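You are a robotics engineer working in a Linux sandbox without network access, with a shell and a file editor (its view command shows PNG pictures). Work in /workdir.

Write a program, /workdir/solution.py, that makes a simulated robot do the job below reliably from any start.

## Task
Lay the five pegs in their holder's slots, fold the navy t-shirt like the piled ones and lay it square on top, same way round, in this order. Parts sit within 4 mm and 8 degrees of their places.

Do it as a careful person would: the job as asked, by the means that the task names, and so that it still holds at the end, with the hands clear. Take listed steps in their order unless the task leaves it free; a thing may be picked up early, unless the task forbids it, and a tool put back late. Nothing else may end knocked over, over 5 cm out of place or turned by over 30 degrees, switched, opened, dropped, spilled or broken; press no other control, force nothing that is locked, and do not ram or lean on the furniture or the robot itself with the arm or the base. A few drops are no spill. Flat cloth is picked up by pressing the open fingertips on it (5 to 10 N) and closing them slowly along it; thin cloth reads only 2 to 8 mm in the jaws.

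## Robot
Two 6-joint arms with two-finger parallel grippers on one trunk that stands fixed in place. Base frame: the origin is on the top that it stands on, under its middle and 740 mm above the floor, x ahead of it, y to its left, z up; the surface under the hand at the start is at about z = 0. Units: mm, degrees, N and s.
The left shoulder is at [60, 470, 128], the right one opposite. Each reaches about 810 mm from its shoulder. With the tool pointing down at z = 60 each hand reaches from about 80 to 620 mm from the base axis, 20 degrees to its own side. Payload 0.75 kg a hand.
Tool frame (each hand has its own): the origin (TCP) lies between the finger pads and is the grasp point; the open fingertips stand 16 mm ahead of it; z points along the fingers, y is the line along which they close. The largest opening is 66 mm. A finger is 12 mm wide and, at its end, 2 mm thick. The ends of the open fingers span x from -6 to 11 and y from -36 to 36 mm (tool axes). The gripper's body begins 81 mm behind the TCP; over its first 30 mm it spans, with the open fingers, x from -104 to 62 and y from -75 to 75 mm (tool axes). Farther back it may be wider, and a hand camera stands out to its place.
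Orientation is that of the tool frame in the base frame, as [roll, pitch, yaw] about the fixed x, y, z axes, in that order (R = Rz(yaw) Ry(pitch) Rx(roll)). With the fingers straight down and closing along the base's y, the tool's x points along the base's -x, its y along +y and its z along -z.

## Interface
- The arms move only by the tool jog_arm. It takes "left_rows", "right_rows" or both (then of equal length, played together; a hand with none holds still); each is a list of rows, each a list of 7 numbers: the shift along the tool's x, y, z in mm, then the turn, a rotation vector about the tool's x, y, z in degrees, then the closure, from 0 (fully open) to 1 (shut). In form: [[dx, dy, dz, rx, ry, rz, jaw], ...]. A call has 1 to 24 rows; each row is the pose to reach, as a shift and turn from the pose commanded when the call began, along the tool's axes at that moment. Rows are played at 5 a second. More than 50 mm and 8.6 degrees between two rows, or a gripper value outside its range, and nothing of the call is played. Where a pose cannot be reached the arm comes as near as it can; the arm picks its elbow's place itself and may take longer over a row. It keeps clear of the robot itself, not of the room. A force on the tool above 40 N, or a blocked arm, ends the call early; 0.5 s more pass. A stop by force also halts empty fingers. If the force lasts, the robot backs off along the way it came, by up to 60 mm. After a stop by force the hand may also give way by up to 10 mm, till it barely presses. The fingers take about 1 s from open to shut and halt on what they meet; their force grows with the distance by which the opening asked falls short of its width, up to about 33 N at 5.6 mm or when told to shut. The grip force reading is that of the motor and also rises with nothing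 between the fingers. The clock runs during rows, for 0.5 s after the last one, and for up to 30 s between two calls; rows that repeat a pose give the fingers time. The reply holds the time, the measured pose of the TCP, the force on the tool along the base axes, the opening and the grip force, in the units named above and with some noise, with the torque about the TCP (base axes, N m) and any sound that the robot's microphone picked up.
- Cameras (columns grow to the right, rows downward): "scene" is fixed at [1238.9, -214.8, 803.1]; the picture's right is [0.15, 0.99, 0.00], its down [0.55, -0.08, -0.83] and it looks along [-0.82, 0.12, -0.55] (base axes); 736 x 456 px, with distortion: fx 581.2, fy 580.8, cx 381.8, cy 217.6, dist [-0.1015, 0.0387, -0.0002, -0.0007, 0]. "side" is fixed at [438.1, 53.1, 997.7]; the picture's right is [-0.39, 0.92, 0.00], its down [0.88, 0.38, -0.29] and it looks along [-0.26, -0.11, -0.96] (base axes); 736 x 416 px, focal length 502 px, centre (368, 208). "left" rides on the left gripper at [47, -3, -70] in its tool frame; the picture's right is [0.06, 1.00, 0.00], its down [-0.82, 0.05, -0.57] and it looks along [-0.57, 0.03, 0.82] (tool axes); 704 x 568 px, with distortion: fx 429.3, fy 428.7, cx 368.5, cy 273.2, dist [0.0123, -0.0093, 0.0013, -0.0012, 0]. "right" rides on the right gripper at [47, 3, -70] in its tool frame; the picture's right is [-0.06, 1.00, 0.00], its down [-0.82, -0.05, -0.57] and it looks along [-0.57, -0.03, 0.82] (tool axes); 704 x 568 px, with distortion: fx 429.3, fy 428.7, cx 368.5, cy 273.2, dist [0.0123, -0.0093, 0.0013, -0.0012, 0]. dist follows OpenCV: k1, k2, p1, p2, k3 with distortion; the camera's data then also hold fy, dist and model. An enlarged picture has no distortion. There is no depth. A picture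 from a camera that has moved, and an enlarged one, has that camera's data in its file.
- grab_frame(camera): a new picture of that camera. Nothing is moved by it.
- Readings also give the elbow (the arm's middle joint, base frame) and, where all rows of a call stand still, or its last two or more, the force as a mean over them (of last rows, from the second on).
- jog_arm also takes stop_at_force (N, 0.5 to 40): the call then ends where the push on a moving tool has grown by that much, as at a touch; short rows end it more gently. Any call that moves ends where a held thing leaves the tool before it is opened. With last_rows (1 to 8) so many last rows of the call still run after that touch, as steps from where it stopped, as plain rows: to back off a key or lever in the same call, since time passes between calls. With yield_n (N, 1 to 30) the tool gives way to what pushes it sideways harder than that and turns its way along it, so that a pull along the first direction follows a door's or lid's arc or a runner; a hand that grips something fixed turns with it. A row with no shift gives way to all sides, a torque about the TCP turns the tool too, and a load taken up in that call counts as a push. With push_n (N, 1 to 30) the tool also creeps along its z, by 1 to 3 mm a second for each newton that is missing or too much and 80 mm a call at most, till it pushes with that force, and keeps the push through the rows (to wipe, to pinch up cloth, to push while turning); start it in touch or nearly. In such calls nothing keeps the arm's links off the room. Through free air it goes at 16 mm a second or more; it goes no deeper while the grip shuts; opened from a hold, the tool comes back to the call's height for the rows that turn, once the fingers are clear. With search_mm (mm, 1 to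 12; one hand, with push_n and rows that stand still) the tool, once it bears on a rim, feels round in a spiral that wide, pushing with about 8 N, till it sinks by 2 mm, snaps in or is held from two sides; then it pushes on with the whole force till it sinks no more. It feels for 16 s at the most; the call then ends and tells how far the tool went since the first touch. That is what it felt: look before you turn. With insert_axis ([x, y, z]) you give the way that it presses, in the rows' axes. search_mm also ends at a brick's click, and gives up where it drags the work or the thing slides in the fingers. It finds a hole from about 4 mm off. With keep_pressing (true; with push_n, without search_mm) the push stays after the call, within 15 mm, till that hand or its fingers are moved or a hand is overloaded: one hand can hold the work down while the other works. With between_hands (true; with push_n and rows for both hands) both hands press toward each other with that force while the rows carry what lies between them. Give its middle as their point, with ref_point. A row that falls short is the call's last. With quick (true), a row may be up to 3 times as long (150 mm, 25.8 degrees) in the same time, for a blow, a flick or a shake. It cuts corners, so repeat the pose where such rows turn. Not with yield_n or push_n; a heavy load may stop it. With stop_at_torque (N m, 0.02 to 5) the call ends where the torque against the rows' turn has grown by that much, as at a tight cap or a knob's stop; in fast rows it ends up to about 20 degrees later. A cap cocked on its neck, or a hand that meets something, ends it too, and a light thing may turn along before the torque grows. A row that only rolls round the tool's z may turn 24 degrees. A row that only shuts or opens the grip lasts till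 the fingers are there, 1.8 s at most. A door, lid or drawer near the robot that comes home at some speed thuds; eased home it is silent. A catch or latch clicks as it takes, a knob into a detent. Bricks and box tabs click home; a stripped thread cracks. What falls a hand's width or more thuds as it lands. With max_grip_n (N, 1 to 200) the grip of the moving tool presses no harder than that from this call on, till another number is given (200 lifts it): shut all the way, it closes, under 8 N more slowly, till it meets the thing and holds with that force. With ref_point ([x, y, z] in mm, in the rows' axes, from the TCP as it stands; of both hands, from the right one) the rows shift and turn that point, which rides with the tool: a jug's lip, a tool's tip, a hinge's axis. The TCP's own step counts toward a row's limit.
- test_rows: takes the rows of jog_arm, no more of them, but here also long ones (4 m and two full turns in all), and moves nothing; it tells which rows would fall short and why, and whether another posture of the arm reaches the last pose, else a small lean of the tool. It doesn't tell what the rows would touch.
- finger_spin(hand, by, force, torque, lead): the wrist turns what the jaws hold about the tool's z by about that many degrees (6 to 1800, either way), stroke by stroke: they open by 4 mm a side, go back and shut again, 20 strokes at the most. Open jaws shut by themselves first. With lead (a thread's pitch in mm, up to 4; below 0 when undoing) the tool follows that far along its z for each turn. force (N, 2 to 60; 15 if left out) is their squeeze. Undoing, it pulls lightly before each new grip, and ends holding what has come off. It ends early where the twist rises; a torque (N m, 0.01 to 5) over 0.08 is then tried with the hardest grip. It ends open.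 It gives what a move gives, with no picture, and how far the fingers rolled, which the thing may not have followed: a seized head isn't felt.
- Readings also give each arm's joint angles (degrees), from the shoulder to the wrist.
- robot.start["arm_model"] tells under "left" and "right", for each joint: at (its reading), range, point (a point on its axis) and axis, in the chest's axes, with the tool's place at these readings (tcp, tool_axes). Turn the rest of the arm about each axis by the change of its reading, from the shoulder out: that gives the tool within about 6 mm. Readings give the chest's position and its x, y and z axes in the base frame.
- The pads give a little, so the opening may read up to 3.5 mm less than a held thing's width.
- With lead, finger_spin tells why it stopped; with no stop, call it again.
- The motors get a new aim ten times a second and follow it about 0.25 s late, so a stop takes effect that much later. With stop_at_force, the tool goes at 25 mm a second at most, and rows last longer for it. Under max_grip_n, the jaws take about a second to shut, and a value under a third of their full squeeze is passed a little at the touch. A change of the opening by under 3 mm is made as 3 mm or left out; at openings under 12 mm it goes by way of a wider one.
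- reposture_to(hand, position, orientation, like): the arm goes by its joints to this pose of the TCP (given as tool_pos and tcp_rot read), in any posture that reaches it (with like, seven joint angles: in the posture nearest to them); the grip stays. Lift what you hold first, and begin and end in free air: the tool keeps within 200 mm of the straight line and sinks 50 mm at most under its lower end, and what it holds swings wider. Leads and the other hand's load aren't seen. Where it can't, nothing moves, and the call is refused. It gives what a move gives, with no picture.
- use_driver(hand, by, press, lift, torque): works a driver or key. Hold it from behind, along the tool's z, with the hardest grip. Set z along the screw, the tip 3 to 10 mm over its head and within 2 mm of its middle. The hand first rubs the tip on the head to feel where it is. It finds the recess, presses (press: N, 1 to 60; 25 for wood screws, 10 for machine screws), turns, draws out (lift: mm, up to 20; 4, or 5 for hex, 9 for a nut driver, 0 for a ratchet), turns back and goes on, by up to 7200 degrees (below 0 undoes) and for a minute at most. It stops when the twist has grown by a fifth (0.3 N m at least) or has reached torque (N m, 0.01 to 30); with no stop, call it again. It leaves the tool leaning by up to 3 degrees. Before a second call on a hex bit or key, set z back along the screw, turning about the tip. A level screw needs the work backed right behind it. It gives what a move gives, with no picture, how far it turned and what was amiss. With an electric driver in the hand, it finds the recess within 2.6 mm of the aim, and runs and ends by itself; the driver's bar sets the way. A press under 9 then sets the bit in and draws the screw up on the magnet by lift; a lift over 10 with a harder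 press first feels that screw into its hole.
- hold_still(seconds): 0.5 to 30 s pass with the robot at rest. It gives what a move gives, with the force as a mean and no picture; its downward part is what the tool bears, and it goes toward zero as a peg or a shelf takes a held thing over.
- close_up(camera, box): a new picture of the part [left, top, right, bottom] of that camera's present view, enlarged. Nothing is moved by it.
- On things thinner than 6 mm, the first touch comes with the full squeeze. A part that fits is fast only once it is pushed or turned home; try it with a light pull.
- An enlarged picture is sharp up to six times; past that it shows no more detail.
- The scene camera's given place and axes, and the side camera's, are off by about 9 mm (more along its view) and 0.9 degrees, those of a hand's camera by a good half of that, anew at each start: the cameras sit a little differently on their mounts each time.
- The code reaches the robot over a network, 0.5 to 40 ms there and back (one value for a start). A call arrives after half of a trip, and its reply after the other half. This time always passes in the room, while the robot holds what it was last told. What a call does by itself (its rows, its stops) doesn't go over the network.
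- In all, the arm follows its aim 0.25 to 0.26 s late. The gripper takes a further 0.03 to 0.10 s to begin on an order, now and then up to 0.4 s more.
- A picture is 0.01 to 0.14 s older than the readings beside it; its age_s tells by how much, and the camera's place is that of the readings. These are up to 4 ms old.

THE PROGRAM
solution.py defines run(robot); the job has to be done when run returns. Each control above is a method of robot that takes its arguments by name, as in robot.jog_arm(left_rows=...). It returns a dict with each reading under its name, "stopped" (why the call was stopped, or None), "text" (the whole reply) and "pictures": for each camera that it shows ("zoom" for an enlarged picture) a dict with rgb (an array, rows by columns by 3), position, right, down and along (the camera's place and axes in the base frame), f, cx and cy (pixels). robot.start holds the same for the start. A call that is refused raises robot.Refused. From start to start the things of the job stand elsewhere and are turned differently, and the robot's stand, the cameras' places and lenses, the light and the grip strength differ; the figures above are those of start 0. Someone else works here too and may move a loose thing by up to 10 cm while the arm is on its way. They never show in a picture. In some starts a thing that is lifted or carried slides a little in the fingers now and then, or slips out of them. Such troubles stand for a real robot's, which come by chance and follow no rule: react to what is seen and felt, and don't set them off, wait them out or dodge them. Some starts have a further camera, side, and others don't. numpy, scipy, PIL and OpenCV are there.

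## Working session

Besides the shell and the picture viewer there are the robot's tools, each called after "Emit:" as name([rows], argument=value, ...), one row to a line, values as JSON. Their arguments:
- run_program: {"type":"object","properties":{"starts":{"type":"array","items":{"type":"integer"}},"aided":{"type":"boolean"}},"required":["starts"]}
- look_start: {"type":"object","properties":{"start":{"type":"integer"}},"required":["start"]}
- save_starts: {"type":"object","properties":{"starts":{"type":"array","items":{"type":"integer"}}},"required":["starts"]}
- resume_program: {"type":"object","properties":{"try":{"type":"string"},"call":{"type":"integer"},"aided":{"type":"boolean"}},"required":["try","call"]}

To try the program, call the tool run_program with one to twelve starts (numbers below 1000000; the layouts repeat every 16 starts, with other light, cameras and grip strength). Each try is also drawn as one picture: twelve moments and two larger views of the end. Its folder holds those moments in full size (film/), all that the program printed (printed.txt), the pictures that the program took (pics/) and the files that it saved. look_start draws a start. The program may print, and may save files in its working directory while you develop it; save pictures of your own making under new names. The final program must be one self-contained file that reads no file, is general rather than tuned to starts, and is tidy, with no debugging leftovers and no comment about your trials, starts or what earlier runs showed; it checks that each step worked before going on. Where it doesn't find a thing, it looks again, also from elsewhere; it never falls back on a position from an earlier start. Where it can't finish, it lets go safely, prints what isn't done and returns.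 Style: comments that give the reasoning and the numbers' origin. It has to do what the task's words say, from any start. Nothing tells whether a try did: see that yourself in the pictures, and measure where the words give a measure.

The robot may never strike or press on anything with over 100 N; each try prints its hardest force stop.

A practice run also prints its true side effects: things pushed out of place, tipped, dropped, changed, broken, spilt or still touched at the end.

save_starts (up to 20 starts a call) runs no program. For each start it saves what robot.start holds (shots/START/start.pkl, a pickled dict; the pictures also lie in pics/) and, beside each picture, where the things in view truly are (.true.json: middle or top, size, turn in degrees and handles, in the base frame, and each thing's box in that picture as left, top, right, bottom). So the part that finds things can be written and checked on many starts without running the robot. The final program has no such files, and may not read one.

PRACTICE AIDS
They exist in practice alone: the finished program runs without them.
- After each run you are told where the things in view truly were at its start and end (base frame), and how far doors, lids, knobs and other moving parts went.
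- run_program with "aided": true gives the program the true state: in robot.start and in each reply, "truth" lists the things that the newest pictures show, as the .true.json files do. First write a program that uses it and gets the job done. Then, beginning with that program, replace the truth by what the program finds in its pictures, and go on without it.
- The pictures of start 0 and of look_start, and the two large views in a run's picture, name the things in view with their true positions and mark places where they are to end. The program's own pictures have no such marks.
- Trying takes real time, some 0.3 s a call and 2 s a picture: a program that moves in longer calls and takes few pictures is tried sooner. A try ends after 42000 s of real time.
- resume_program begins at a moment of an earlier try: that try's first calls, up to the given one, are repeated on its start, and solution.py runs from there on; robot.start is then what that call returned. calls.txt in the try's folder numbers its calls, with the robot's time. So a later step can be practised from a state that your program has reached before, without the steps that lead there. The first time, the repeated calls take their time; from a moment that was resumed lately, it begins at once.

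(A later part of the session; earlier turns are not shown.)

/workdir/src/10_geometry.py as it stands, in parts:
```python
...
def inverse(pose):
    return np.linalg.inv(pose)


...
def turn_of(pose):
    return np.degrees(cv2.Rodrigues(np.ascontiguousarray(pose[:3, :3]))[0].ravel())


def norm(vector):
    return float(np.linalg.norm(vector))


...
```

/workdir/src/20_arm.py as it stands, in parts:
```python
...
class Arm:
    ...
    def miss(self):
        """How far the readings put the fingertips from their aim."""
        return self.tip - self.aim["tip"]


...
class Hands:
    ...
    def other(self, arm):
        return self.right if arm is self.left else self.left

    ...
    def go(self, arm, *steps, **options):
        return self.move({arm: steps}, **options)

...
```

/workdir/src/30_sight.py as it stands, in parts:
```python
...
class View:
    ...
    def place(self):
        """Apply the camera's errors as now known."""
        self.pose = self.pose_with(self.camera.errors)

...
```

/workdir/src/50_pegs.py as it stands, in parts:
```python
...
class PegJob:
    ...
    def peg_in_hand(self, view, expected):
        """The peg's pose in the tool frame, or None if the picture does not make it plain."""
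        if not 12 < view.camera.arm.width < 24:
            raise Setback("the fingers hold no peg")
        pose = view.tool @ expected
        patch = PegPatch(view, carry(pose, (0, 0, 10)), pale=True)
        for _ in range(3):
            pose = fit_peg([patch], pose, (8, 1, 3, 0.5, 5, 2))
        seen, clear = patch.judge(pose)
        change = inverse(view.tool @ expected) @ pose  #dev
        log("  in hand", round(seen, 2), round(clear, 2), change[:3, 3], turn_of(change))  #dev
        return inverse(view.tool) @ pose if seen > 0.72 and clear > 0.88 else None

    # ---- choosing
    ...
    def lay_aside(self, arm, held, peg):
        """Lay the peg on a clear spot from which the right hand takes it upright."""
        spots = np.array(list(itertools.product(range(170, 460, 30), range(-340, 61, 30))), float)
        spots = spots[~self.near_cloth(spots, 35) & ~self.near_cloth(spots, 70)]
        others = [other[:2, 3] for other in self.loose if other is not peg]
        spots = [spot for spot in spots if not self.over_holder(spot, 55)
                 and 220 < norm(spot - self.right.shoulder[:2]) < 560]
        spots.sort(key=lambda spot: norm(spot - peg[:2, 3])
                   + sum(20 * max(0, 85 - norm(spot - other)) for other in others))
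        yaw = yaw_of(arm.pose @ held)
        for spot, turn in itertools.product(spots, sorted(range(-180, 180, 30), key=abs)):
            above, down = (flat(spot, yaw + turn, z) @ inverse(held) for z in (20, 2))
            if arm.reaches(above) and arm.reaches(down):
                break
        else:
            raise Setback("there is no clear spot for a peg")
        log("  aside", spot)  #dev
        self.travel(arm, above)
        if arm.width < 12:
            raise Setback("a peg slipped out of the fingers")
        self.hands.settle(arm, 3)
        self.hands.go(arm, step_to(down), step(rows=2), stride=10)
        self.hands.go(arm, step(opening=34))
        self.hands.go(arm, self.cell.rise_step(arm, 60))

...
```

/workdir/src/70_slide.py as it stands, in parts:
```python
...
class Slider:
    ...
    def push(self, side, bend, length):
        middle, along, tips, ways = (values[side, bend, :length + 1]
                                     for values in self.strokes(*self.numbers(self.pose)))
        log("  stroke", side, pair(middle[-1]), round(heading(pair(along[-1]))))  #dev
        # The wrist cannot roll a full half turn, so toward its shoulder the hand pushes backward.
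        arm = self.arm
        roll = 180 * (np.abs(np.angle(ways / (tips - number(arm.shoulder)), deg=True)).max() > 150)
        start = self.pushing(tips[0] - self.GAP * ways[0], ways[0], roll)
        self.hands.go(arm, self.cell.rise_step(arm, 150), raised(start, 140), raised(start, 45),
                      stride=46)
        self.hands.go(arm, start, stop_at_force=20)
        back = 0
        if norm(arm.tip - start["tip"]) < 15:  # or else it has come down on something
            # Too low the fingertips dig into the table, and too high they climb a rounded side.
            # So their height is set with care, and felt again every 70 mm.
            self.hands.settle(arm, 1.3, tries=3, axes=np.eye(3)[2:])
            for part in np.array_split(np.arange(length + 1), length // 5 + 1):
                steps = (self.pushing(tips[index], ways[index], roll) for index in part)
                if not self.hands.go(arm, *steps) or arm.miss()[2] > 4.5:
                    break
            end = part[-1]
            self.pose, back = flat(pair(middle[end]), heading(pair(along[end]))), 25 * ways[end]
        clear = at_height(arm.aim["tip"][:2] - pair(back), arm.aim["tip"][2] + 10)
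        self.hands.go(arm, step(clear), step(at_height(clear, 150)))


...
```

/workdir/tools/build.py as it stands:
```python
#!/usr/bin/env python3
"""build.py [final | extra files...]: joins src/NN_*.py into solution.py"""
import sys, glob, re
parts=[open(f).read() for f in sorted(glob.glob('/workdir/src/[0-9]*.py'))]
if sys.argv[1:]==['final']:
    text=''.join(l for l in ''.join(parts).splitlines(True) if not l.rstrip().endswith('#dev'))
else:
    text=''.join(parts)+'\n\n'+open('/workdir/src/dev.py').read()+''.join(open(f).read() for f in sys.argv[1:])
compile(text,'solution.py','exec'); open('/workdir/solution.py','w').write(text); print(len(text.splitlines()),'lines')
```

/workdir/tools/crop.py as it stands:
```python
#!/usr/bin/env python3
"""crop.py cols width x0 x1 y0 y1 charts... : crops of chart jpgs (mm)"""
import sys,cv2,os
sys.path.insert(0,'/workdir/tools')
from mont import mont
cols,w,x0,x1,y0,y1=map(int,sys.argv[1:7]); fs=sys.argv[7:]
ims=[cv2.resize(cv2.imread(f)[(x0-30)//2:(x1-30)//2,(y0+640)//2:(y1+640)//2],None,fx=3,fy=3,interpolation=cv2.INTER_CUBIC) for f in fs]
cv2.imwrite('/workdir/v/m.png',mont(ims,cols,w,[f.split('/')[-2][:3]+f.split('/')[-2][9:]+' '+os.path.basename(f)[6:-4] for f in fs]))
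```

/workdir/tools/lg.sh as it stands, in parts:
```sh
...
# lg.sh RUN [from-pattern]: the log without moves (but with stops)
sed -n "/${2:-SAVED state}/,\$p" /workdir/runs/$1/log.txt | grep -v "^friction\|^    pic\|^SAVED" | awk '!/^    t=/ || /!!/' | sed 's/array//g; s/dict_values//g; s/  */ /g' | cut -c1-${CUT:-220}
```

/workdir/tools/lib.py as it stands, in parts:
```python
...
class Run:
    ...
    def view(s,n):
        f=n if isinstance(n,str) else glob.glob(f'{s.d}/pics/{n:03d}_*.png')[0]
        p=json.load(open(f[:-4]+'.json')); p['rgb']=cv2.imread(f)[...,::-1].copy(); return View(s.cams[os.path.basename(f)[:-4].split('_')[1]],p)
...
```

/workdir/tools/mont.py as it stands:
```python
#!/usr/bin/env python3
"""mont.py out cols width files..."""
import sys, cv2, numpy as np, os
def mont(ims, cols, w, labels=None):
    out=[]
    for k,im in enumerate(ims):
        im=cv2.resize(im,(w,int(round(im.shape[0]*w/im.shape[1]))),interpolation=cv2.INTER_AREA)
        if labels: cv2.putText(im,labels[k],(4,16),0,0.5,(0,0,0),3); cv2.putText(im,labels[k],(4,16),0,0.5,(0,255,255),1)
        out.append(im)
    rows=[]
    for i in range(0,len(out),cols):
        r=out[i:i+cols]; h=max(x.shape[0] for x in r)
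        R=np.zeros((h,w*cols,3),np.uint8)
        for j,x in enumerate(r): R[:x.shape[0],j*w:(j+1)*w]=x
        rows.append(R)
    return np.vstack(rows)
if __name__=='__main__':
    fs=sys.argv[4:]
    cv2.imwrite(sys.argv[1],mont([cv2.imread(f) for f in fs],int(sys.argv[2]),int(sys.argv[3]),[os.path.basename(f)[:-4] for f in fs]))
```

View /workdir/v/m.png

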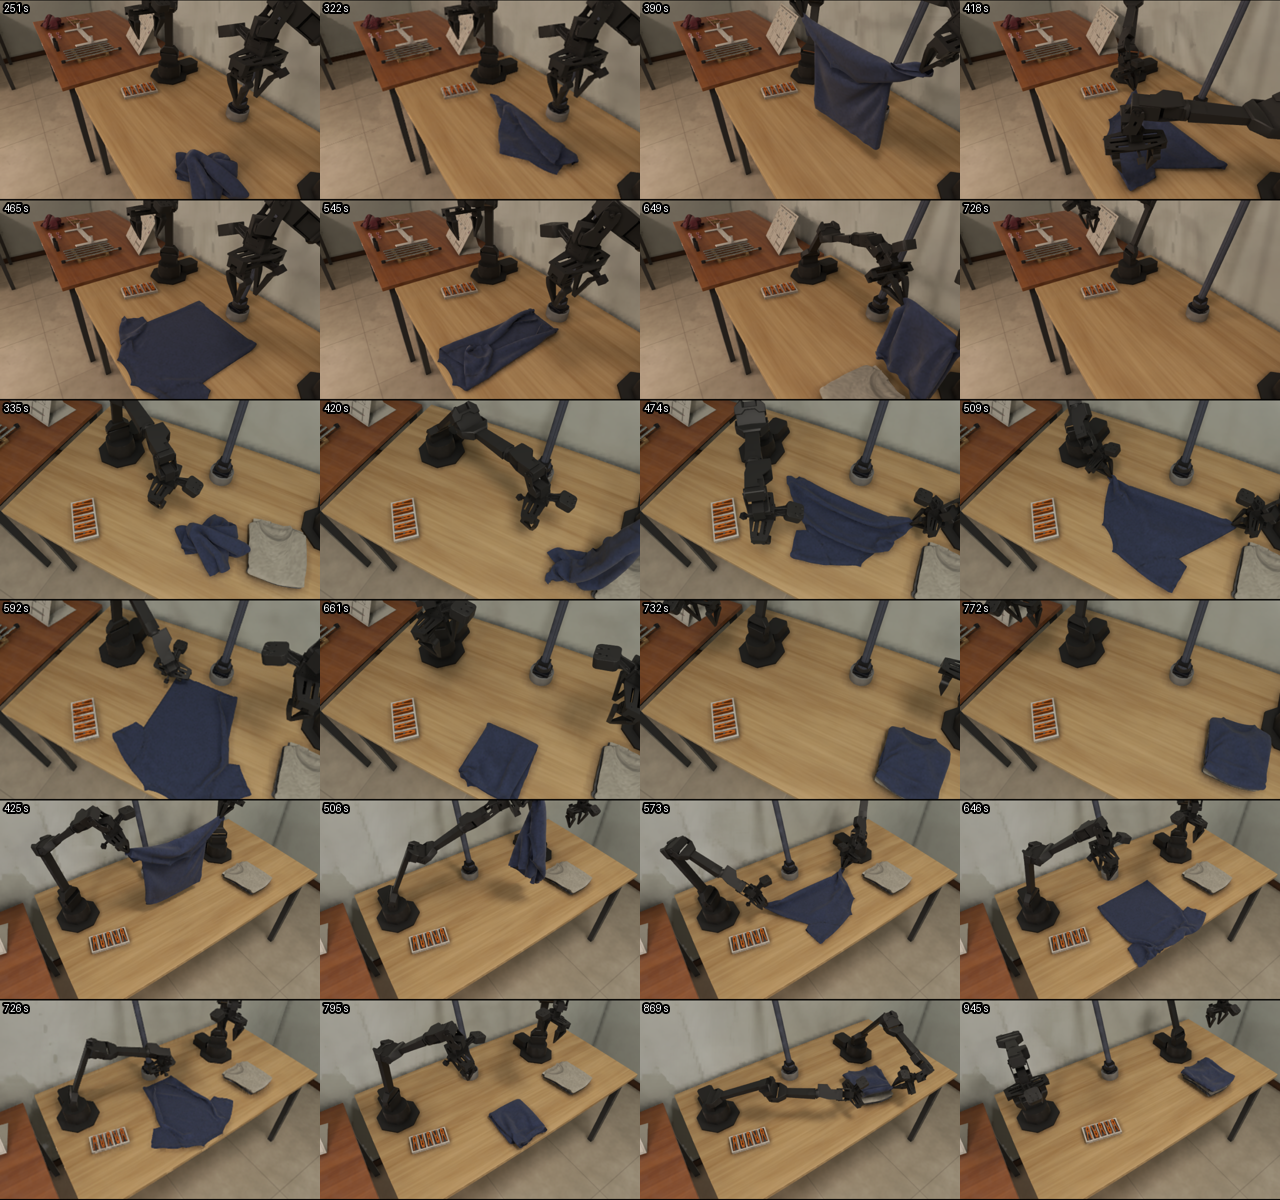

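```bash
cd /workdir && rm -rf src_bak_068 && cp -r src src_bak_068 && python3 - <<'EOF'
def rep(p,old,new):
    s=open(p).read(); assert s.count(old)==1,(p,old,s.count(old)); open(p,'w').write(s.replace(old,new))
rep('src/50_pegs.py','''        change = inverse(view.tool @ expected) @ pose  #dev
''','''        change = inverse(view.tool @ expected) @ pose
''')
rep('src/50_pegs.py','''        return inverse(view.tool) @ pose if seen > 0.72 and clear > 0.88 else None
''','''        # Wood in shadow looks a little orange, and may draw the fit out of place. So a pose
        # that is far from the expected one has to stand out more clearly than one that is near.
        needed = 0.8 if norm(change[:3, 3]) < 5 and norm(turn_of(change)) < 6 else 0.895
        return inverse(view.tool) @ pose if seen > 0.72 and clear > needed else None
''')
rep('src/50_pegs.py','''        """Lay the peg on a clear spot from which the right hand takes it upright."""''','''        """Lay the peg on another clear spot, from which the right hand takes it upright."""''')
rep('src/50_pegs.py','''        others = [other[:2, 3] for other in self.loose if other is not peg]
''','')
rep('src/50_pegs.py','''                   + sum(20 * max(0, 85 - norm(spot - other)) for other in others))''','''                   + sum(20 * max(0, 85 - norm(spot - loose[:2, 3])) for loose in self.loose))''')
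rep('src/70_slide.py','''                if not self.hands.go(arm, *steps) or arm.miss()[2] > 4.5:''','''                if not self.hands.go(arm, *steps, stride=18) or arm.miss()[2] > 4.5:''')
EOF
python3 tools/build.py final && python3 tools/lint.py all; python3 tools/build.py && python3 tools/lint.py
```

```text
2307 lines
2468 lines
```

Emit:
run_program(starts=[32,33,35,38,31,28], aided=false)

```text
start 32: the program ran to its end; ended at 815 s after 484 calls; force stops 0; side effects: none; picture: runs/069_start32/film.png
truly, at the start (base frame, mm): peg holder middle [325.0, -342.0, 8.0], turned -177.0 degrees; line peg middle [430.0, 59.0, 8.0], turned 112.0 degrees; line peg middle [368.0, -62.0, 8.0], turned 111.0 degrees; line peg middle [438.0, -167.0, 8.0], turned -122.0 degrees; line peg middle [212.0, 54.0, 8.0], turned -133.0 degrees; line peg middle [240.0, -16.0, 8.0], turned 10.0 degrees; navy t-shirt middle [371.0, 252.0, 26.0], its own corners (two of the hem, then the upper outer ends) [[427.0, 272.0, 6.0], [398.0, 227.0, 2.0], [363.0, 286.0, 1.0], [363.0, 106.0, 7.0]], the middle of its top edge [329.0, 216.0, 2.0], 20% lying open
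truly, at the end (base frame, mm): peg holder middle [326.0, -345.0, 8.0], turned -177.0 degrees; line peg middle [322.0, -278.0, 14.0], turned 4.0 degrees; line peg middle [328.0, -378.0, 14.0], turned 3.0 degrees; line peg middle [330.0, -415.0, 14.0], turned -173.0 degrees; line peg middle [324.0, -312.0, 14.0], turned -177.0 degrees; line peg middle [327.0, -345.0, 14.0], turned 4.0 degrees; navy t-shirt middle [233.0, -27.0, 12.0], its own corners (two of the hem, then the upper outer ends) [[374.0, 41.0, 2.0], [157.0, 264.0, 19.0], [319.0, 34.0, 1.0], [206.0, -172.0, 36.0]], the middle of its top edge [298.0, -188.0, 4.0], 46% lying open; piled t-shirt middle [412.0, 508.0, 31.0], turned 94.0 degrees; piled t-shirt middle [399.0, 513.0, 10.0], turned 91.0 degrees
Shirt: the shirt hangs rolled up
Shirt: the shirt hangs rolled up
Shirt: a corner of the shirt cannot be picked up
Shirt: the shirt hangs rolled up
Shirt: the shirt hangs rolled up
Shirt: the shirt hangs rolled up
Not done: folding and stacking the shirt

start 33: the program ran to its end; ended at 960 s after 605 calls; force stops 0; side effects: none; picture: runs/069_start33/film.png
truly, at the start (base frame, mm): peg holder middle [268.0, -224.0, 8.0], turned 96.0 degrees; line peg middle [431.0, 0.0, 8.0], turned -111.0 degrees; line peg middle [474.0, 152.0, 8.0], turned 52.0 degrees; line peg middle [394.0, -98.0, 8.0], turned 116.0 degrees; line peg middle [315.0, -74.0, 8.0], turned 49.0 degrees; line peg middle [301.0, 66.0, 8.0], turned -68.0 degrees; navy t-shirt middle [316.0, 247.0, 26.0], its own corners (two of the hem, then the upper outer ends) [[371.0, 268.0, 6.0], [344.0, 222.0, 2.0], [307.0, 281.0, 1.0], [312.0, 101.0, 7.0]], the middle of its top edge [274.0, 210.0, 2.0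], 20% lying open
truly, at the end (base frame, mm): peg holder middle [268.0, -225.0, 8.0], turned 102.0 degrees; line peg middle [333.0, -213.0, 14.0], turned -79.0 degrees; line peg middle [269.0, -225.0, 14.0], turned 101.0 degrees; line peg middle [203.0, -240.0, 14.0], turned 102.0 degrees; line peg middle [236.0, -233.0, 14.0], turned 102.0 degrees; line peg middle [301.0, -220.0, 14.0], turned -78.0 degrees; navy t-shirt middle [408.0, 599.0, 56.0], its own corners (two of the hem, then the upper outer ends) [[287.0, 556.0, 47.0], [336.0, 660.0, 53.0], [368.0, 585.0, 46.0], [371.0, 634.0, 57.0]], the middle of its top edge [285.0, 613.0, 43.0], 28% lying open; piled t-shirt middle [395.0, 600.0, 31.0], turned 84.0 degrees; piled t-shirt middle [386.0, 611.0, 10.0], turned 82.0 degrees
All done.

start 35: the program ran to its end; ended at 1156 s after 676 calls; force stops 0; side effects: none; picture: runs/069_start35/film.png
truly, at the start (base frame, mm): peg holder middle [198.0, -179.0, 8.0], turned -139.0 degrees; line peg middle [472.0, 63.0, 8.0], turned -109.0 degrees; line peg middle [285.0, -34.0, 8.0], turned 39.0 degrees; line peg middle [451.0, -218.0, 8.0], turned -175.0 degrees; line peg middle [340.0, 57.0, 8.0], turned -174.0 degrees; line peg middle [382.0, -121.0, 8.0], turned -122.0 degrees; navy t-shirt middle [361.0, 252.0, 26.0], its own corners (two of the hem, then the upper outer ends) [[416.0, 276.0, 6.0], [390.0, 228.0, 2.0], [351.0, 285.0, 1.0], [365.0, 106.0, 7.0]], the middle of its top edge [322.0, 213.0, 2.0], 21% lying open; piled t-shirt middle [309.0, 539.0, 31.0], turned 83.0 degrees
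truly, at the end (base frame, mm): peg holder middle [203.0, -168.0, 8.0], turned -142.0 degrees; line peg middle [163.0, -116.0, 14.0], turned -138.0 degrees; line peg middle [243.0, -219.0, 14.0], turned 41.0 degrees; line peg middle [203.0, -170.0, 14.0], turned -141.0 degrees; line peg middle [185.0, -143.0, 14.0], turned 35.0 degrees; line peg middle [222.0, -194.0, 14.0], turned -145.0 degrees; navy t-shirt middle [318.0, 527.0, 56.0], its own corners (two of the hem, then the upper outer ends) [[198.0, 489.0, 47.0], [229.0, 612.0, 49.0], [267.0, 517.0, 48.0], [272.0, 563.0, 57.0]], the middle of its top edge [197.0, 552.0, 42.0], 28% lying open; piled t-shirt middle [313.0, 531.0, 31.0], turned 79.0 degrees; piled t-shirt middle [305.0, 540.0, 10.0], turned 77.0 degrees
Shirt: the shirt hangs rolled up
Shirt: the shirt hangs rolled up
Shirt: the shirt hangs rolled up
All done.

start 38: the program ran to its end; ended at 1085 s after 643 calls; force stops 0; side effects: none; picture: runs/069_start38/film.png
truly, at the start (base frame, mm): peg holder middle [275.0, -200.0, 8.0], turned -81.0 degrees; line peg middle [514.0, -169.0, 8.0], turned -54.0 degrees; line peg middle [507.0, -84.0, 8.0], turned 7.0 degrees; line peg middle [409.0, 28.0, 8.0], turned 178.0 degrees; line peg middle [177.0, -65.0, 8.0], turned 168.0 degrees; line peg middle [306.0, 43.0, 8.0], turned -86.0 degrees; navy t-shirt middle [375.0, 271.0, 26.0], its own corners (two of the hem, then the upper outer ends) [[434.0, 280.0, 6.0], [396.0, 241.0, 2.0], [373.0, 306.0, 1.0], [340.0, 129.0, 7.0]], the middle of its top edge [326.0, 244.0, 2.0], 20% lying open
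truly, at the end (base frame, mm): peg holder middle [273.0, -199.0, 8.0], turned -82.0 degrees; line peg middle [339.0, -191.0, 14.0], turned 98.0 degrees; line peg middle [274.0, -200.0, 14.0], turned 98.0 degrees; line peg middle [305.0, -195.0, 14.0], turned 98.0 degrees; line peg middle [208.0, -209.0, 14.0], turned -79.0 degrees; line peg middle [241.0, -204.0, 14.0], turned -80.0 degrees; navy t-shirt middle [371.0, 626.0, 56.0], its own corners (two of the hem, then the upper outer ends) [[256.0, 524.0, 44.0], [276.0, 690.0, 47.0], [338.0, 595.0, 46.0], [314.0, 654.0, 58.0]], the middle of its top edge [248.0, 626.0, 39.0], 28% lying open; piled t-shirt middle [373.0, 624.0, 31.0], turned 96.0 degrees; piled t-shirt middle [360.0, 623.0, 10.0], turned 94.0 degrees
Pegs: the fingers hold no peg
Shirt: the shirt hangs rolled up
Shirt: the shirt hangs rolled up
Shirt: the shirt does not lie flat
All done.

start 31: the program ran to its end; ended at 875 s after 504 calls; force stops 0; side effects: none; picture: runs/069_start31/film.png
truly, at the start (base frame, mm): peg holder middle [254.0, -193.0, 8.0], turned 97.0 degrees; line peg middle [534.0, -158.0, 8.0], turned 55.0 degrees; line peg middle [508.0, 130.0, 8.0], turned -64.0 degrees; line peg middle [384.0, -52.0, 8.0], turned 78.0 degrees; line peg middle [426.0, -190.0, 8.0], turned 59.0 degrees; line peg middle [261.0, -30.0, 8.0], turned -25.0 degrees; navy t-shirt middle [301.0, 265.0, 26.0], its own corners (two of the hem, then the upper outer ends) [[358.0, 283.0, 6.0], [327.0, 239.0, 2.0], [295.0, 300.0, 1.0], [288.0, 120.0, 7.0]], the middle of its top edge [257.0, 231.0, 2.0], 21% lying open
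truly, at the end (base frame, mm): peg holder middle [258.0, -195.0, 8.0], turned 96.0 degrees; line peg middle [323.0, -190.0, 14.0], turned 97.0 degrees; line peg middle [288.0, -193.0, 14.0], turned -88.0 degrees; line peg middle [226.0, -199.0, 14.0], turned 93.0 degrees; line peg middle [258.0, -196.0, 14.0], turned 96.0 degrees; line peg middle [193.0, -203.0, 14.0], turned -81.0 degrees; navy t-shirt middle [331.0, 621.0, 54.0], its own corners (two of the hem, then the upper outer ends) [[280.0, 498.0, 53.0], [178.0, 619.0, 49.0], [307.0, 573.0, 47.0], [298.0, 633.0, 50.0]], the middle of its top edge [241.0, 545.0, 46.0], 28% lying open; piled t-shirt middle [319.0, 618.0, 31.0], turned 127.0 degrees; piled t-shirt middle [309.0, 614.0, 10.0], turned 123.0 degrees
Shirt: the shirt hangs rolled up
All done.

start 28: the program ran to its end; ended at 1138 s after 676 calls; force stops 0; side effects: none; picture: runs/069_start28/film.png
truly, at the start (base frame, mm): peg holder middle [286.0, -221.0, 8.0], turned 95.0 degrees; line peg middle [286.0, -103.0, 8.0], turned 159.0 degrees; line peg middle [514.0, 51.0, 8.0], turned 88.0 degrees; line peg middle [387.0, -89.0, 8.0], turned 150.0 degrees; line peg middle [495.0, -49.0, 8.0], turned -74.0 degrees; line peg middle [403.0, 5.0, 8.0], turned 151.0 degrees; navy t-shirt middle [341.0, 284.0, 26.0], its own corners (two of the hem, then the upper outer ends) [[398.0, 302.0, 6.0], [368.0, 258.0, 2.0], [334.0, 318.0, 1.0], [330.0, 139.0, 7.0]], the middle of its top edge [298.0, 250.0, 2.0], 20% lying open
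truly, at the end (base frame, mm): peg holder middle [288.0, -212.0, 8.0], turned 96.0 degrees; line peg middle [223.0, -220.0, 14.0], turned -81.0 degrees; line peg middle [255.0, -217.0, 14.0], turned 95.0 degrees; line peg middle [352.0, -207.0, 14.0], turned -88.0 degrees; line peg middle [287.0, -214.0, 14.0], turned 96.0 degrees; line peg middle [320.0, -210.0, 14.0], turned 96.0 degrees; navy t-shirt middle [349.0, 585.0, 55.0], its own corners (two of the hem, then the upper outer ends) [[219.0, 526.0, 51.0], [275.0, 690.0, 55.0], [303.0, 578.0, 46.0], [319.0, 615.0, 55.0]], the middle of its top edge [233.0, 609.0, 46.0], 28% lying open; piled t-shirt middle [337.0, 587.0, 31.0], turned 78.0 degrees; piled t-shirt middle [330.0, 597.0, 10.0], turned 76.0 degrees
Pegs: a peg slipped out of the fingers
Shirt: the shirt hangs rolled up
Shirt: the shirt does not lie flat
Shirt: the shirt hangs rolled up
All done.
```

```bash
cd /workdir; for r in 32 35; do echo "== $r"; grep -E "==== DONE|PRINT|HANG|CHECK|STACK|loose end|chord|span|length|  corner|  pinch" runs/069_start$r/log.txt | sed 's/array//g; s/dict_values//' | cut -c1-130 | awk '/DONE spread/{exit} {print}'; done
```

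```text
== 32
==== DONE room t 302.6 w 315
  corner right [369.9 105.1] [369.7 107.3] 
  pinch [('right', 1.8, ([367.9, 144.7,  13.9]), ([1.9, 8.7]), 28)]
  length 570.0 
  corner left [330. -10.] [347.8 -35.2] 
  pinch [('left', 3.5, ([339. , -54.4,   5.7]), ([-1. , -4.4]), 24)]
  chord 436.95978274480694
  span 469.51958828589716 ([37.37136713091476, 21.1090445831881])
HANG 91 [159.7  52. ] 
  loose end 360.6 60.0 
PRINT Shirt: the shirt hangs rolled up
==== DONE bad t 366.5 w 916
==== DONE room t 373.6 w 921
  corner right [362.5  54.5] [364.4  66.2] 
  pinch [('right', 2.1, ([348. ,  67.3,   8.5]), ([8. , 1.3]), 24)]
  length 570.0 
  corner left [330. -10.] [283.6 -33.6] 
  pinch [('left', 3.8, ([287.2, -66.5,   4.8]), ([ 3.2, -2.5]), 24)]
  chord 423.9303143504826
  span 478.42847237787765 ([16.493782965422685, 33.07774465669967])
HANG 276 [  95.3 -196. ] 
  corner left [210. 165.] [319.9 171.3] 
  corner left [319.9 171.3] [322.7 173.9] 
  pinch [('left', 2.1, ([342. , 159.5,   5.1]), ([ 6. , -0.5]), 24)]
  span 485.0 ([16.493782965422685, 24.174437416098034])
HANG 314 [ 143.5 -117.7] 
  corner left [210. 165.] [359.9 179.4] 
  corner left [359.9 179.4] [362.2 179.8] 
  pinch [('left', 4.5, ([385.8, 173.7,   5.6]), ([ 1.8, -2.3]), 24)]
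  span 485.0 ([16.493782965422685, 24.34812172704366])
HANG 180 [147.7 134.9] 
  loose end 340.3809523809524 182.85714285714286 
PRINT Shirt: the shirt hangs rolled up
==== DONE bad t 484.4 w 2133
==== DONE room t 491.4 w 2138
  corner left [352.7 201.7] [352.6 199.3] 
  pinch [('left', 5.9, ([329.6, 205.5,   5.4]), ([ 1.6, -0.5]), 24)]
  length 570.0 
  corner right [330.  10.] [409.7  61.1] 
  corner right [409.7  61.1] [ 91.4 -16.5] 
  corner right [ 91.4 -16.5] [411.8  45.2] 
  corner right [411.8  45.2] [ 89.6 -16.5] 
  corner right [ 89.6 -16.5] [411.8  45.2] 
  corner right [411.8  45.2] [ 89.6 -16.5] 
PRINT Shirt: a corner of the shirt cannot be picked up
==== DONE bad t 553.7 w 2827
==== DONE room t 560.6 w 2832
  corner right [ 410.8 -134.8] [ 410.8 -134.8] 
  pinch [('right', 3.1, ([ 393.5, -111.1,    6.4]), ([1.5, 4.9]), 24)]
  length 570.0 
  corner left [330. -10.] [341.  -49.2] 
  pinch [('left', 7.3, ([342.2, -73.7,   5.4]), ([ 2.2, -1.7]), 24)]
  chord 418.0904787944374
  span 474.17282056952797 ([29.309591652265173, 24.517587778206828])
HANG 141 [ 155.2 -113. ] 
  loose end 358.5 -71.0 
PRINT Shirt: the shirt hangs rolled up
==== DONE bad t 618.4 w 3442
==== DONE room t 625.3 w 3447
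  corner left [362.3 -54. ] [366.3 -64. ] 
  pinch [('left', 3.5, ([340.7, -80.8,   5.1]), ([ 0.7, -4.8]), 24)]
  length 570.0 
  corner right [330.  10.] [320.4  51.2] 
  pinch [('right', 6.3, ([316.5,  91.3,   6.4]), ([6.5, 3.3]), 24)]
  chord 405.6413811972911
  span 457.0014513127497 ([30.684603317233286, 40.31394537001703])
HANG 211 [147.7 -89.6] 
  loose end 440.1818181818182 93.45454545454545 
  corner right [ 460. -120.] [ 385.6 -118.7] 
  corner right [ 385.6 -118.7] [ 387.6 -118.7] 
  pinch [('right', 3.1, ([ 367.8, -110.1,    5.1]), ([-0.2,  1.9]), 24)]
  span 475.6396060018032 ([30.684603317233286, 21.67579068096349])
HANG 219 [189.5 -53. ] 
  loose end 336.6 -134.0 
PRINT Shirt: the shirt hangs rolled up
==== DONE bad t 716.2 w 4487
==== DONE room t 723.1 w 4492
  corner right [ 340.6 -132. ] [ 342.6 -132. ] 
  pinch [('right', 3.1, ([ 322.3, -140.8,    8.5]), ([4.3, 1.2]), 24)]
  length 570.0 
  corner left [330. -10.] [364.7 -49.3] 
  pinch [('left', 3.5, ([365.5, -82.2,   4.7]), ([ 1.5, -4.2]), 24)]
  chord 418.8642505965019
  span 473.1086947361804 ([22.064147879102936, 32.82715738471669])
HANG 163 [141.4 -54. ] 
  loose end 370.44444444444446 30.0 
PRINT Shirt: the shirt hangs rolled up
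==== DONE bad t 783.3 w 5105
PRINT Not done: folding and stacking the shirt
== 35
==== DONE room t 351.5 w 343
  corner right [371.4 105.2] [371.  111.5] 
  pinch [('right', 1.8, ([369.3, 146.4,  18.7]), ([1.3, 6.4]), 30)]
  length 422.0 
  corner left [330. -10.] [282.4 -79.2] 
  corner left [282.4 -79.2] [284.6 -77.2] 
  pinch [('left', 4.7, ([ 291.7, -105.8,    6.1]), ([ 1.7, -5.8]), 24)]
  chord 313.1529627684638
  length 570.0 
  corner right [330.  10.] [377.7  83.3] 
  corner right [377.7  83.3] [377.4  81.2] 
  pinch [('right', 4.9, ([394.6,  98.2,  18.1]), ([ 6.6, -1.8]), 34)]
  chord 395.775899538931
  span 474.3823964273581 ([24.164095197047523, 29.453508375594332])
HANG 305 [181.5 -19. ] 
  corner left [210. 165.] [448.5 241.8] 
  corner left [448.5 241.8] [452.6 210. ] 
  pinch [('left', 5.8, ([482.5, 200.6,   6.1]), ([ 6.5, -1.4]), 24)]
  span 472.53016519740214 ([24.164095197047523, 31.30573960555032])
HANG 272 [187.7 -22. ] 
  corner left [210. 165.] [475.5 258.9] 
  corner left [475.5 258.9] [489.5 240.9] 
  pinch [('left', 6.7, ([486.1, 177.5,   7.6]), ([ 6.1, -0.5]), 24)]
  span 440.35329206578785 ([24.164095197047523, 63.48261273716462])
HANG 163 [161.5 -70.8] 
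  loose end 334.4347826086956 -74.43478260869566 
PRINT Shirt: the shirt hangs rolled up
==== DONE bad t 494.3 w 2243
==== DONE room t 501.2 w 2248
  corner left [346.3 -30. ] [ 342.5 -103.5] 
  corner left [ 342.5 -103.5] [ 342.7 -103. ] 
  pinch [('left', 3.8, ([323.8, -98.1,  14. ]), ([ 3.8, -4.1]), 26)]
  length 354.0 
  corner right [330.  10.] [242.  -44.5] 
  corner right [242.  -44.5] [248.  -38.8] 
  pinch [('right', 5.2, ([261.2, -17.5,   6.8]), ([9.2, 2.5]), 24)]
  chord 329.5655495738182
  length 570.0 
  corner left [330. -10.] [382.  -63.2] 
  corner left [382.  -63.2] [380.8 -63.2] 
  pinch [('left', 3.8, ([381.2, -96.9,  15.4]), ([ 1.2, -6.9]), 24)]
  chord 401.81253496438757
  span 469.1841267040245 ([33.717642869110186, 25.098230426865328])
HANG 173 [153.3  46.4] 
  loose end 416.26666666666665 62.13333333333333 
PRINT Shirt: the shirt hangs rolled up
==== DONE bad t 594.7 w 3449
==== DONE room t 601.6 w 3454
  corner right [418.5  66.5] [422.2  74.2] 
  pinch [('right', 5.0, ([400.4,  74.3,   8.9]), ([6.4, 2.3]), 24)]
  length 570.0 
  corner left [330. -10.] [305.6 -11.3] 
  pinch [('left', 3.2, ([312.9, -42. ,   6.9]), ([ 6.9, -6. ]), 24)]
  chord 437.42340822453565
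  span 474.6271581639941 ([21.814917729833617, 31.55792410617228])
HANG 193 [107.1 -28.3] 
  loose end 454.60869565217394 38.69565217391305 
  corner right [ 460. -120.] [ 421.1 -119.6] 
  pinch [('right', 3.1, ([ 403.4, -109.3,    6.4]), ([3.4, 2.7]), 24)]
  span 475.9322254536869 ([20.509850440140823, 31.55792410617228])
HANG 192 [ 225.6 -164.2] 
  loose end 372.3333333333333 -162.0 
PRINT Shirt: the shirt hangs rolled up
==== DONE bad t 685.5 w 4383
==== DONE room t 692.4 w 4388
  corner right [ 376.6 -160. ] [ 378.3 -162. ] 
  pinch [('right', 4.0, ([ 355.9, -166.5,    6.9]), ([3.9, 1.5]), 24)]
  length 558.0 
  corner left [330. -10.] [297.   34.8] 
  pinch [('left', 3.4, ([308.3,  -1.6,   6.4]), ([ 4.3, -1.6]), 24)]
  chord 465.77260215465145
  span 466.9199864240122 ([22.93201754387314, 38.14799603211465])
HANG 83 [125.5  89.2] 
  loose end 460.3333333333333 122.0 
  corner left [460. 120.] [461.2 127.2] 
  pinch [('left', 3.4, ([440.2, 122.8,   6.4]), ([ 4.2, -1.2]), 24)]
  span 483.67360312704784 ([22.93201754387314, 21.39437932907905])
HANG 354 [ 65.6 184.5] 
  corner right [ 210. -165.] [ 191.5 -142.9] 
  pinch [('right', 4.3, ([ 221.3, -134. ,    3.7]), ([5.3, 2. ]), 24)]
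  span 475.4812982802727 ([31.12432239064825, 21.39437932907905])
HANG 226 [ 95.1 -93.1] 
  loose end 470.3157894736842 -122.52631578947368 
  corner right [ 460. -120.] [ 465.9 -144.1] 
  pinch [('right', 4.0, ([ 449.2, -134.8,    6.8]), ([ 3.2, -2.8]), 24)]
  span 485.0 ([19.07889801177579, 21.39437932907905])
HANG 359 [ 63.7 158. ] 
  pinch [('left', 5.2, ([414.7,  88.8,   5.7]), ([ 5.7, -2.2]), 30), ('right', 4.1, ([408.8, -89.8,   7.7]), ([7.8, 1.2]), 30)]
CHECK [563.2   5.6] 0.1 [1.5 2.6 3.2 6.3] 
```

```bash
cd /workdir && cat tools/pic.py; ls runs/069_start32/pics | wc -l; ls runs/069_start32/pics | tail -5; grep -n -E "pic .* scene|HANG|loose end|length" runs/069_start32/log.txt | awk '/length/{f=1} f' | cut -c1-60 | head -70
```

```text
#!/usr/bin/env python3
"""pic.py run cols width call... : montage of the pictures taken at these call numbers (a-b ranges allowed)"""
import sys, glob, re, cv2
sys.path.insert(0,'/workdir/tools')
from mont import mont
def pics(run):
    d=f'/workdir/runs/{run}'
    calls=[int(l.split()[1]) for l in open(d+'/log.txt') if l.strip().startswith('pic ')]
    fs=[f for f in sorted(glob.glob(d+'/pics/*.png'),key=lambda f:int(f.split('/')[-1].split('_')[0])) if not f.split('/')[-1].startswith('000')]
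    return dict(zip(calls,fs[-len(calls):] if len(fs)>len(calls) else fs))
if __name__=='__main__':
    P=pics(sys.argv[1]); want=[]
    for a in sys.argv[4:]:
        lo,_,hi=a.partition('-'); want+=[c for c in P if int(lo)<=c<=int(hi or lo)]
    cv2.imwrite('/workdir/v/m.png',mont([cv2.imread(P[c]) for c in want],int(sys.argv[2]),int(sys.argv[3]),[str(c) for c in want])); print(want)
312
507_right.png
509_right.json
509_right.png
511_right.json
511_right.png
316:  length 570.0 
320:    pic 213 scene
335:    pic 221 scene
336:HANG 91 [159.7  52. ] 
339:    pic 223 scene
340:  loose end 360.6 60.0 
352:    pic 232 scene
365:    pic 238 scene
374:    pic 245 scene
375:  length 570.0 
379:    pic 249 scene
394:    pic 257 scene
395:HANG 276 [  95.3 -196. ] 
401:    pic 262 scene
405:    pic 265 scene
419:    pic 273 scene
420:HANG 314 [ 143.5 -117.7] 
426:    pic 278 scene
430:    pic 281 scene
444:    pic 289 scene
445:HANG 180 [147.7 134.9] 
448:    pic 291 scene
449:  loose end 340.3809523809524 182.85714285714286 
461:    pic 300 scene
475:    pic 307 scene
484:    pic 314 scene
485:  length 570.0 
489:    pic 318 scene
493:    pic 321 scene
497:    pic 324 scene
501:    pic 327 scene
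505:    pic 330 scene
509:    pic 333 scene
521:    pic 342 scene
534:    pic 348 scene
543:    pic 355 scene
544:  length 570.0 
548:    pic 359 scene
563:    pic 367 scene
564:HANG 141 [ 155.2 -113. ] 
567:    pic 369 scene
568:  loose end 358.5 -71.0 
580:    pic 378 scene
594:    pic 385 scene
603:    pic 392 scene
604:  length 570.0 
608:    pic 396 scene
623:    pic 404 scene
624:HANG 211 [147.7 -89.6] 
627:    pic 406 scene
628:  loose end 440.1818181818182 93.45454545454545 
632:    pic 410 scene
636:    pic 413 scene
650:    pic 421 scene
651:HANG 219 [189.5 -53. ] 
654:    pic 423 scene
655:  loose end 336.6 -134.0 
667:    pic 432 scene
680:    pic 438 scene
689:    pic 445 scene
690:  length 570.0 
694:    pic 449 scene
709:    pic 457 scene
710:HANG 163 [141.4 -54. ] 
713:    pic 459 scene
714:  loose end 370.44444444444446 30.0 
726:    pic 468 scene
```

```bash
cd /workdir && python3 tools/pic.py 069_start32 4 440 209 213 221 223 245 249 257 262 355 359 367 369 392 396 404 406 445 449 457 459
```

```text
[209, 213, 221, 223, 245, 249, 257, 262, 355, 359, 367, 369, 392, 396, 404, 406, 445, 449, 457, 459]
```

View /workdir/v/m.png

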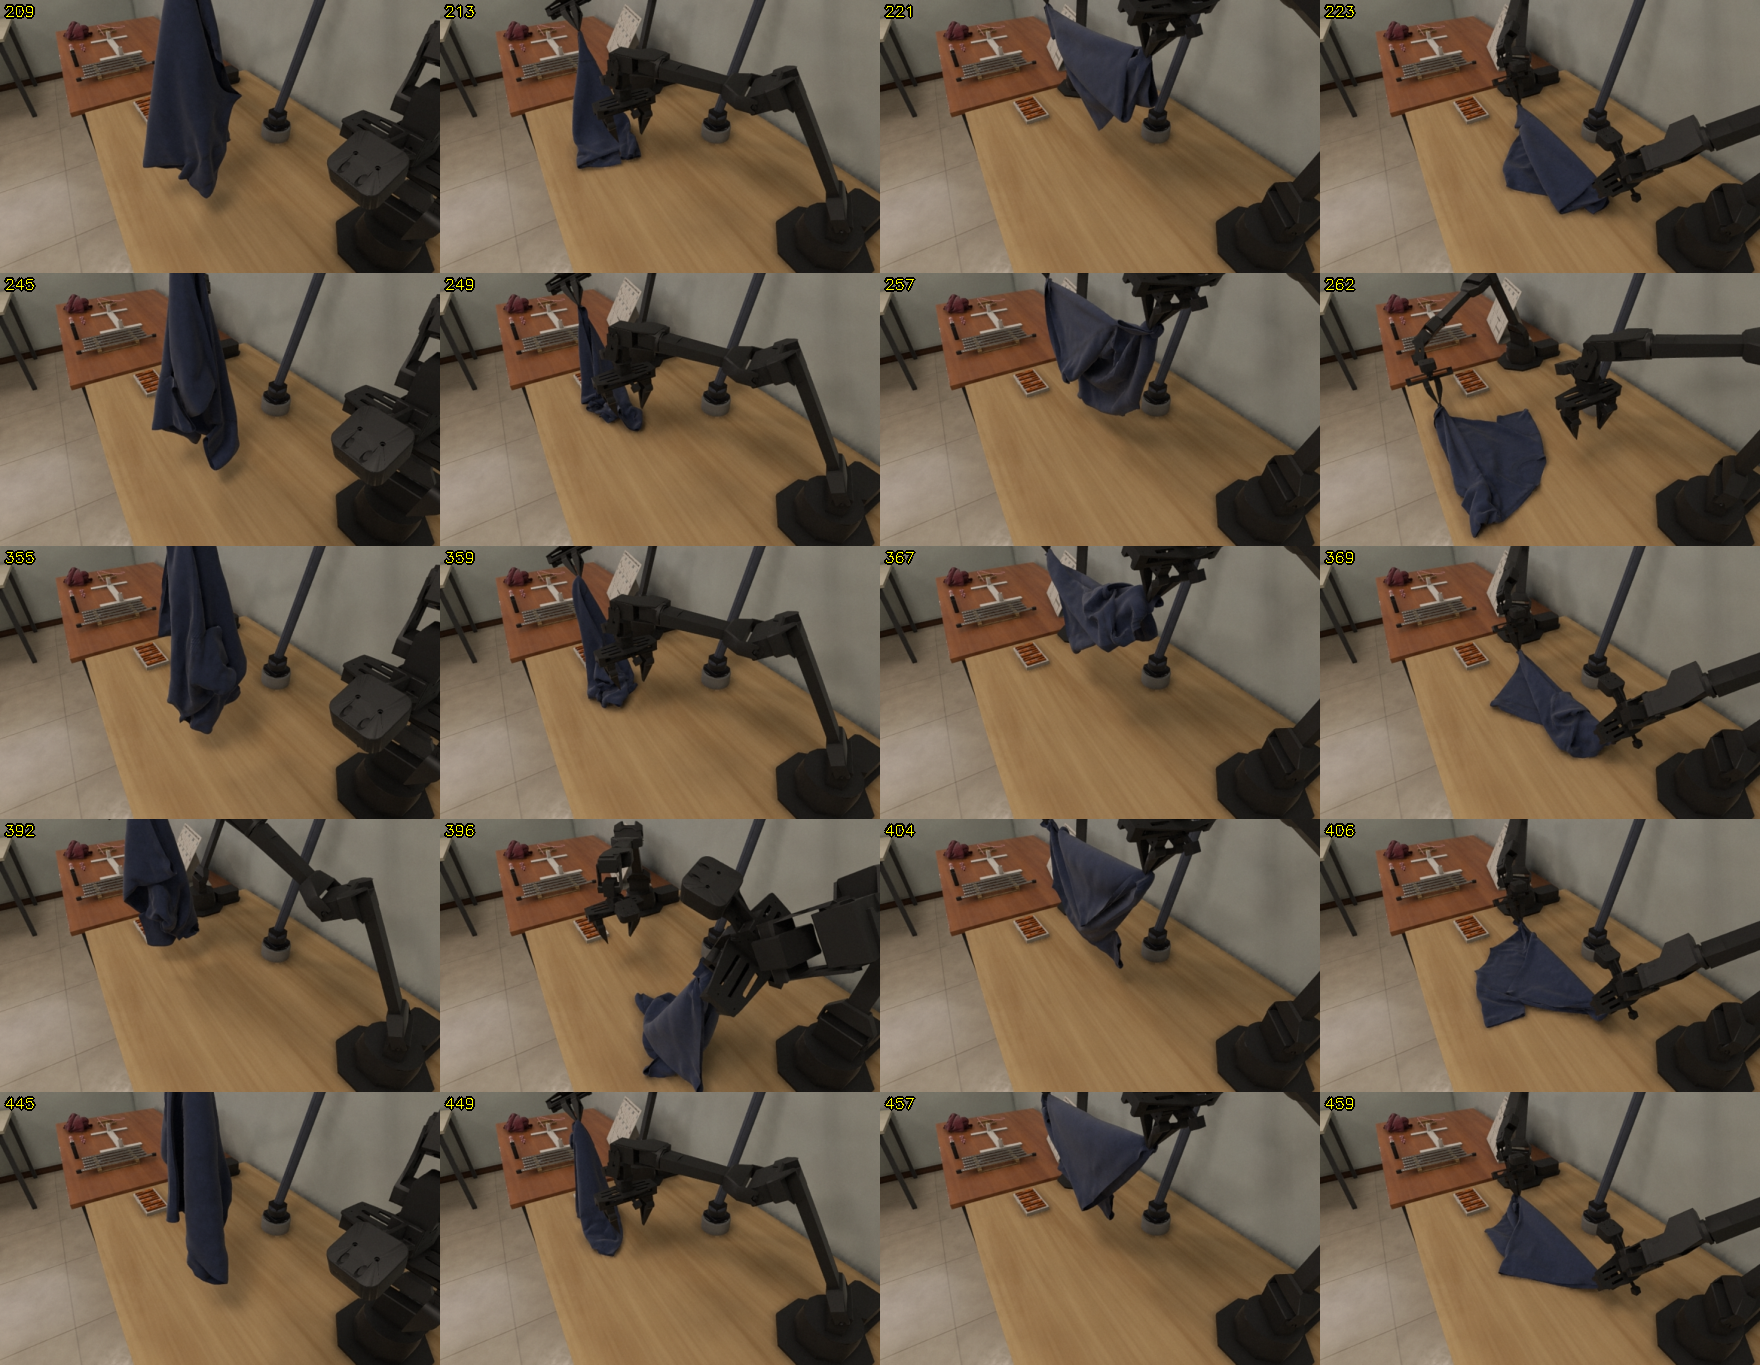

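```bash
cd /workdir && ls runs/069_start32/chart* | sed 's/.*chart_//' | tr '\n' ' '; python3 tools/crop.py 5 380 90 570 -360 360 $(for n in 213 232 249 265 281 300 318 342 359 378 396 413 432 449 468; do ls runs/069_start32/chart_${n}_*; done)
```

```text
188_01.jpg 199_02.jpg 203_03.jpg 209_04.jpg 213_05.jpg 221_06.jpg 223_07.jpg 232_08.jpg 238_09.jpg 245_10.jpg 249_11.jpg 257_12.jpg 262_13.jpg 265_14.jpg 273_15.jpg 278_16.jpg 281_17.jpg 289_18.jpg 291_19.jpg 300_20.jpg 307_21.jpg 314_22.jpg 318_23.jpg 321_24.jpg 324_25.jpg 327_26.jpg 330_27.jpg 333_28.jpg 342_29.jpg 348_30.jpg 355_31.jpg 359_32.jpg 367_33.jpg 369_34.jpg 378_35.jpg 385_36.jpg 392_37.jpg 396_38.jpg 404_39.jpg 406_40.jpg 410_41.jpg 413_42.jpg 421_43.jpg 423_44.jpg 432_45.jpg 438_46.jpg 445_47.jpg 449_48.jpg 457_49.jpg 459_50.jpg 468_51.jpg 
```

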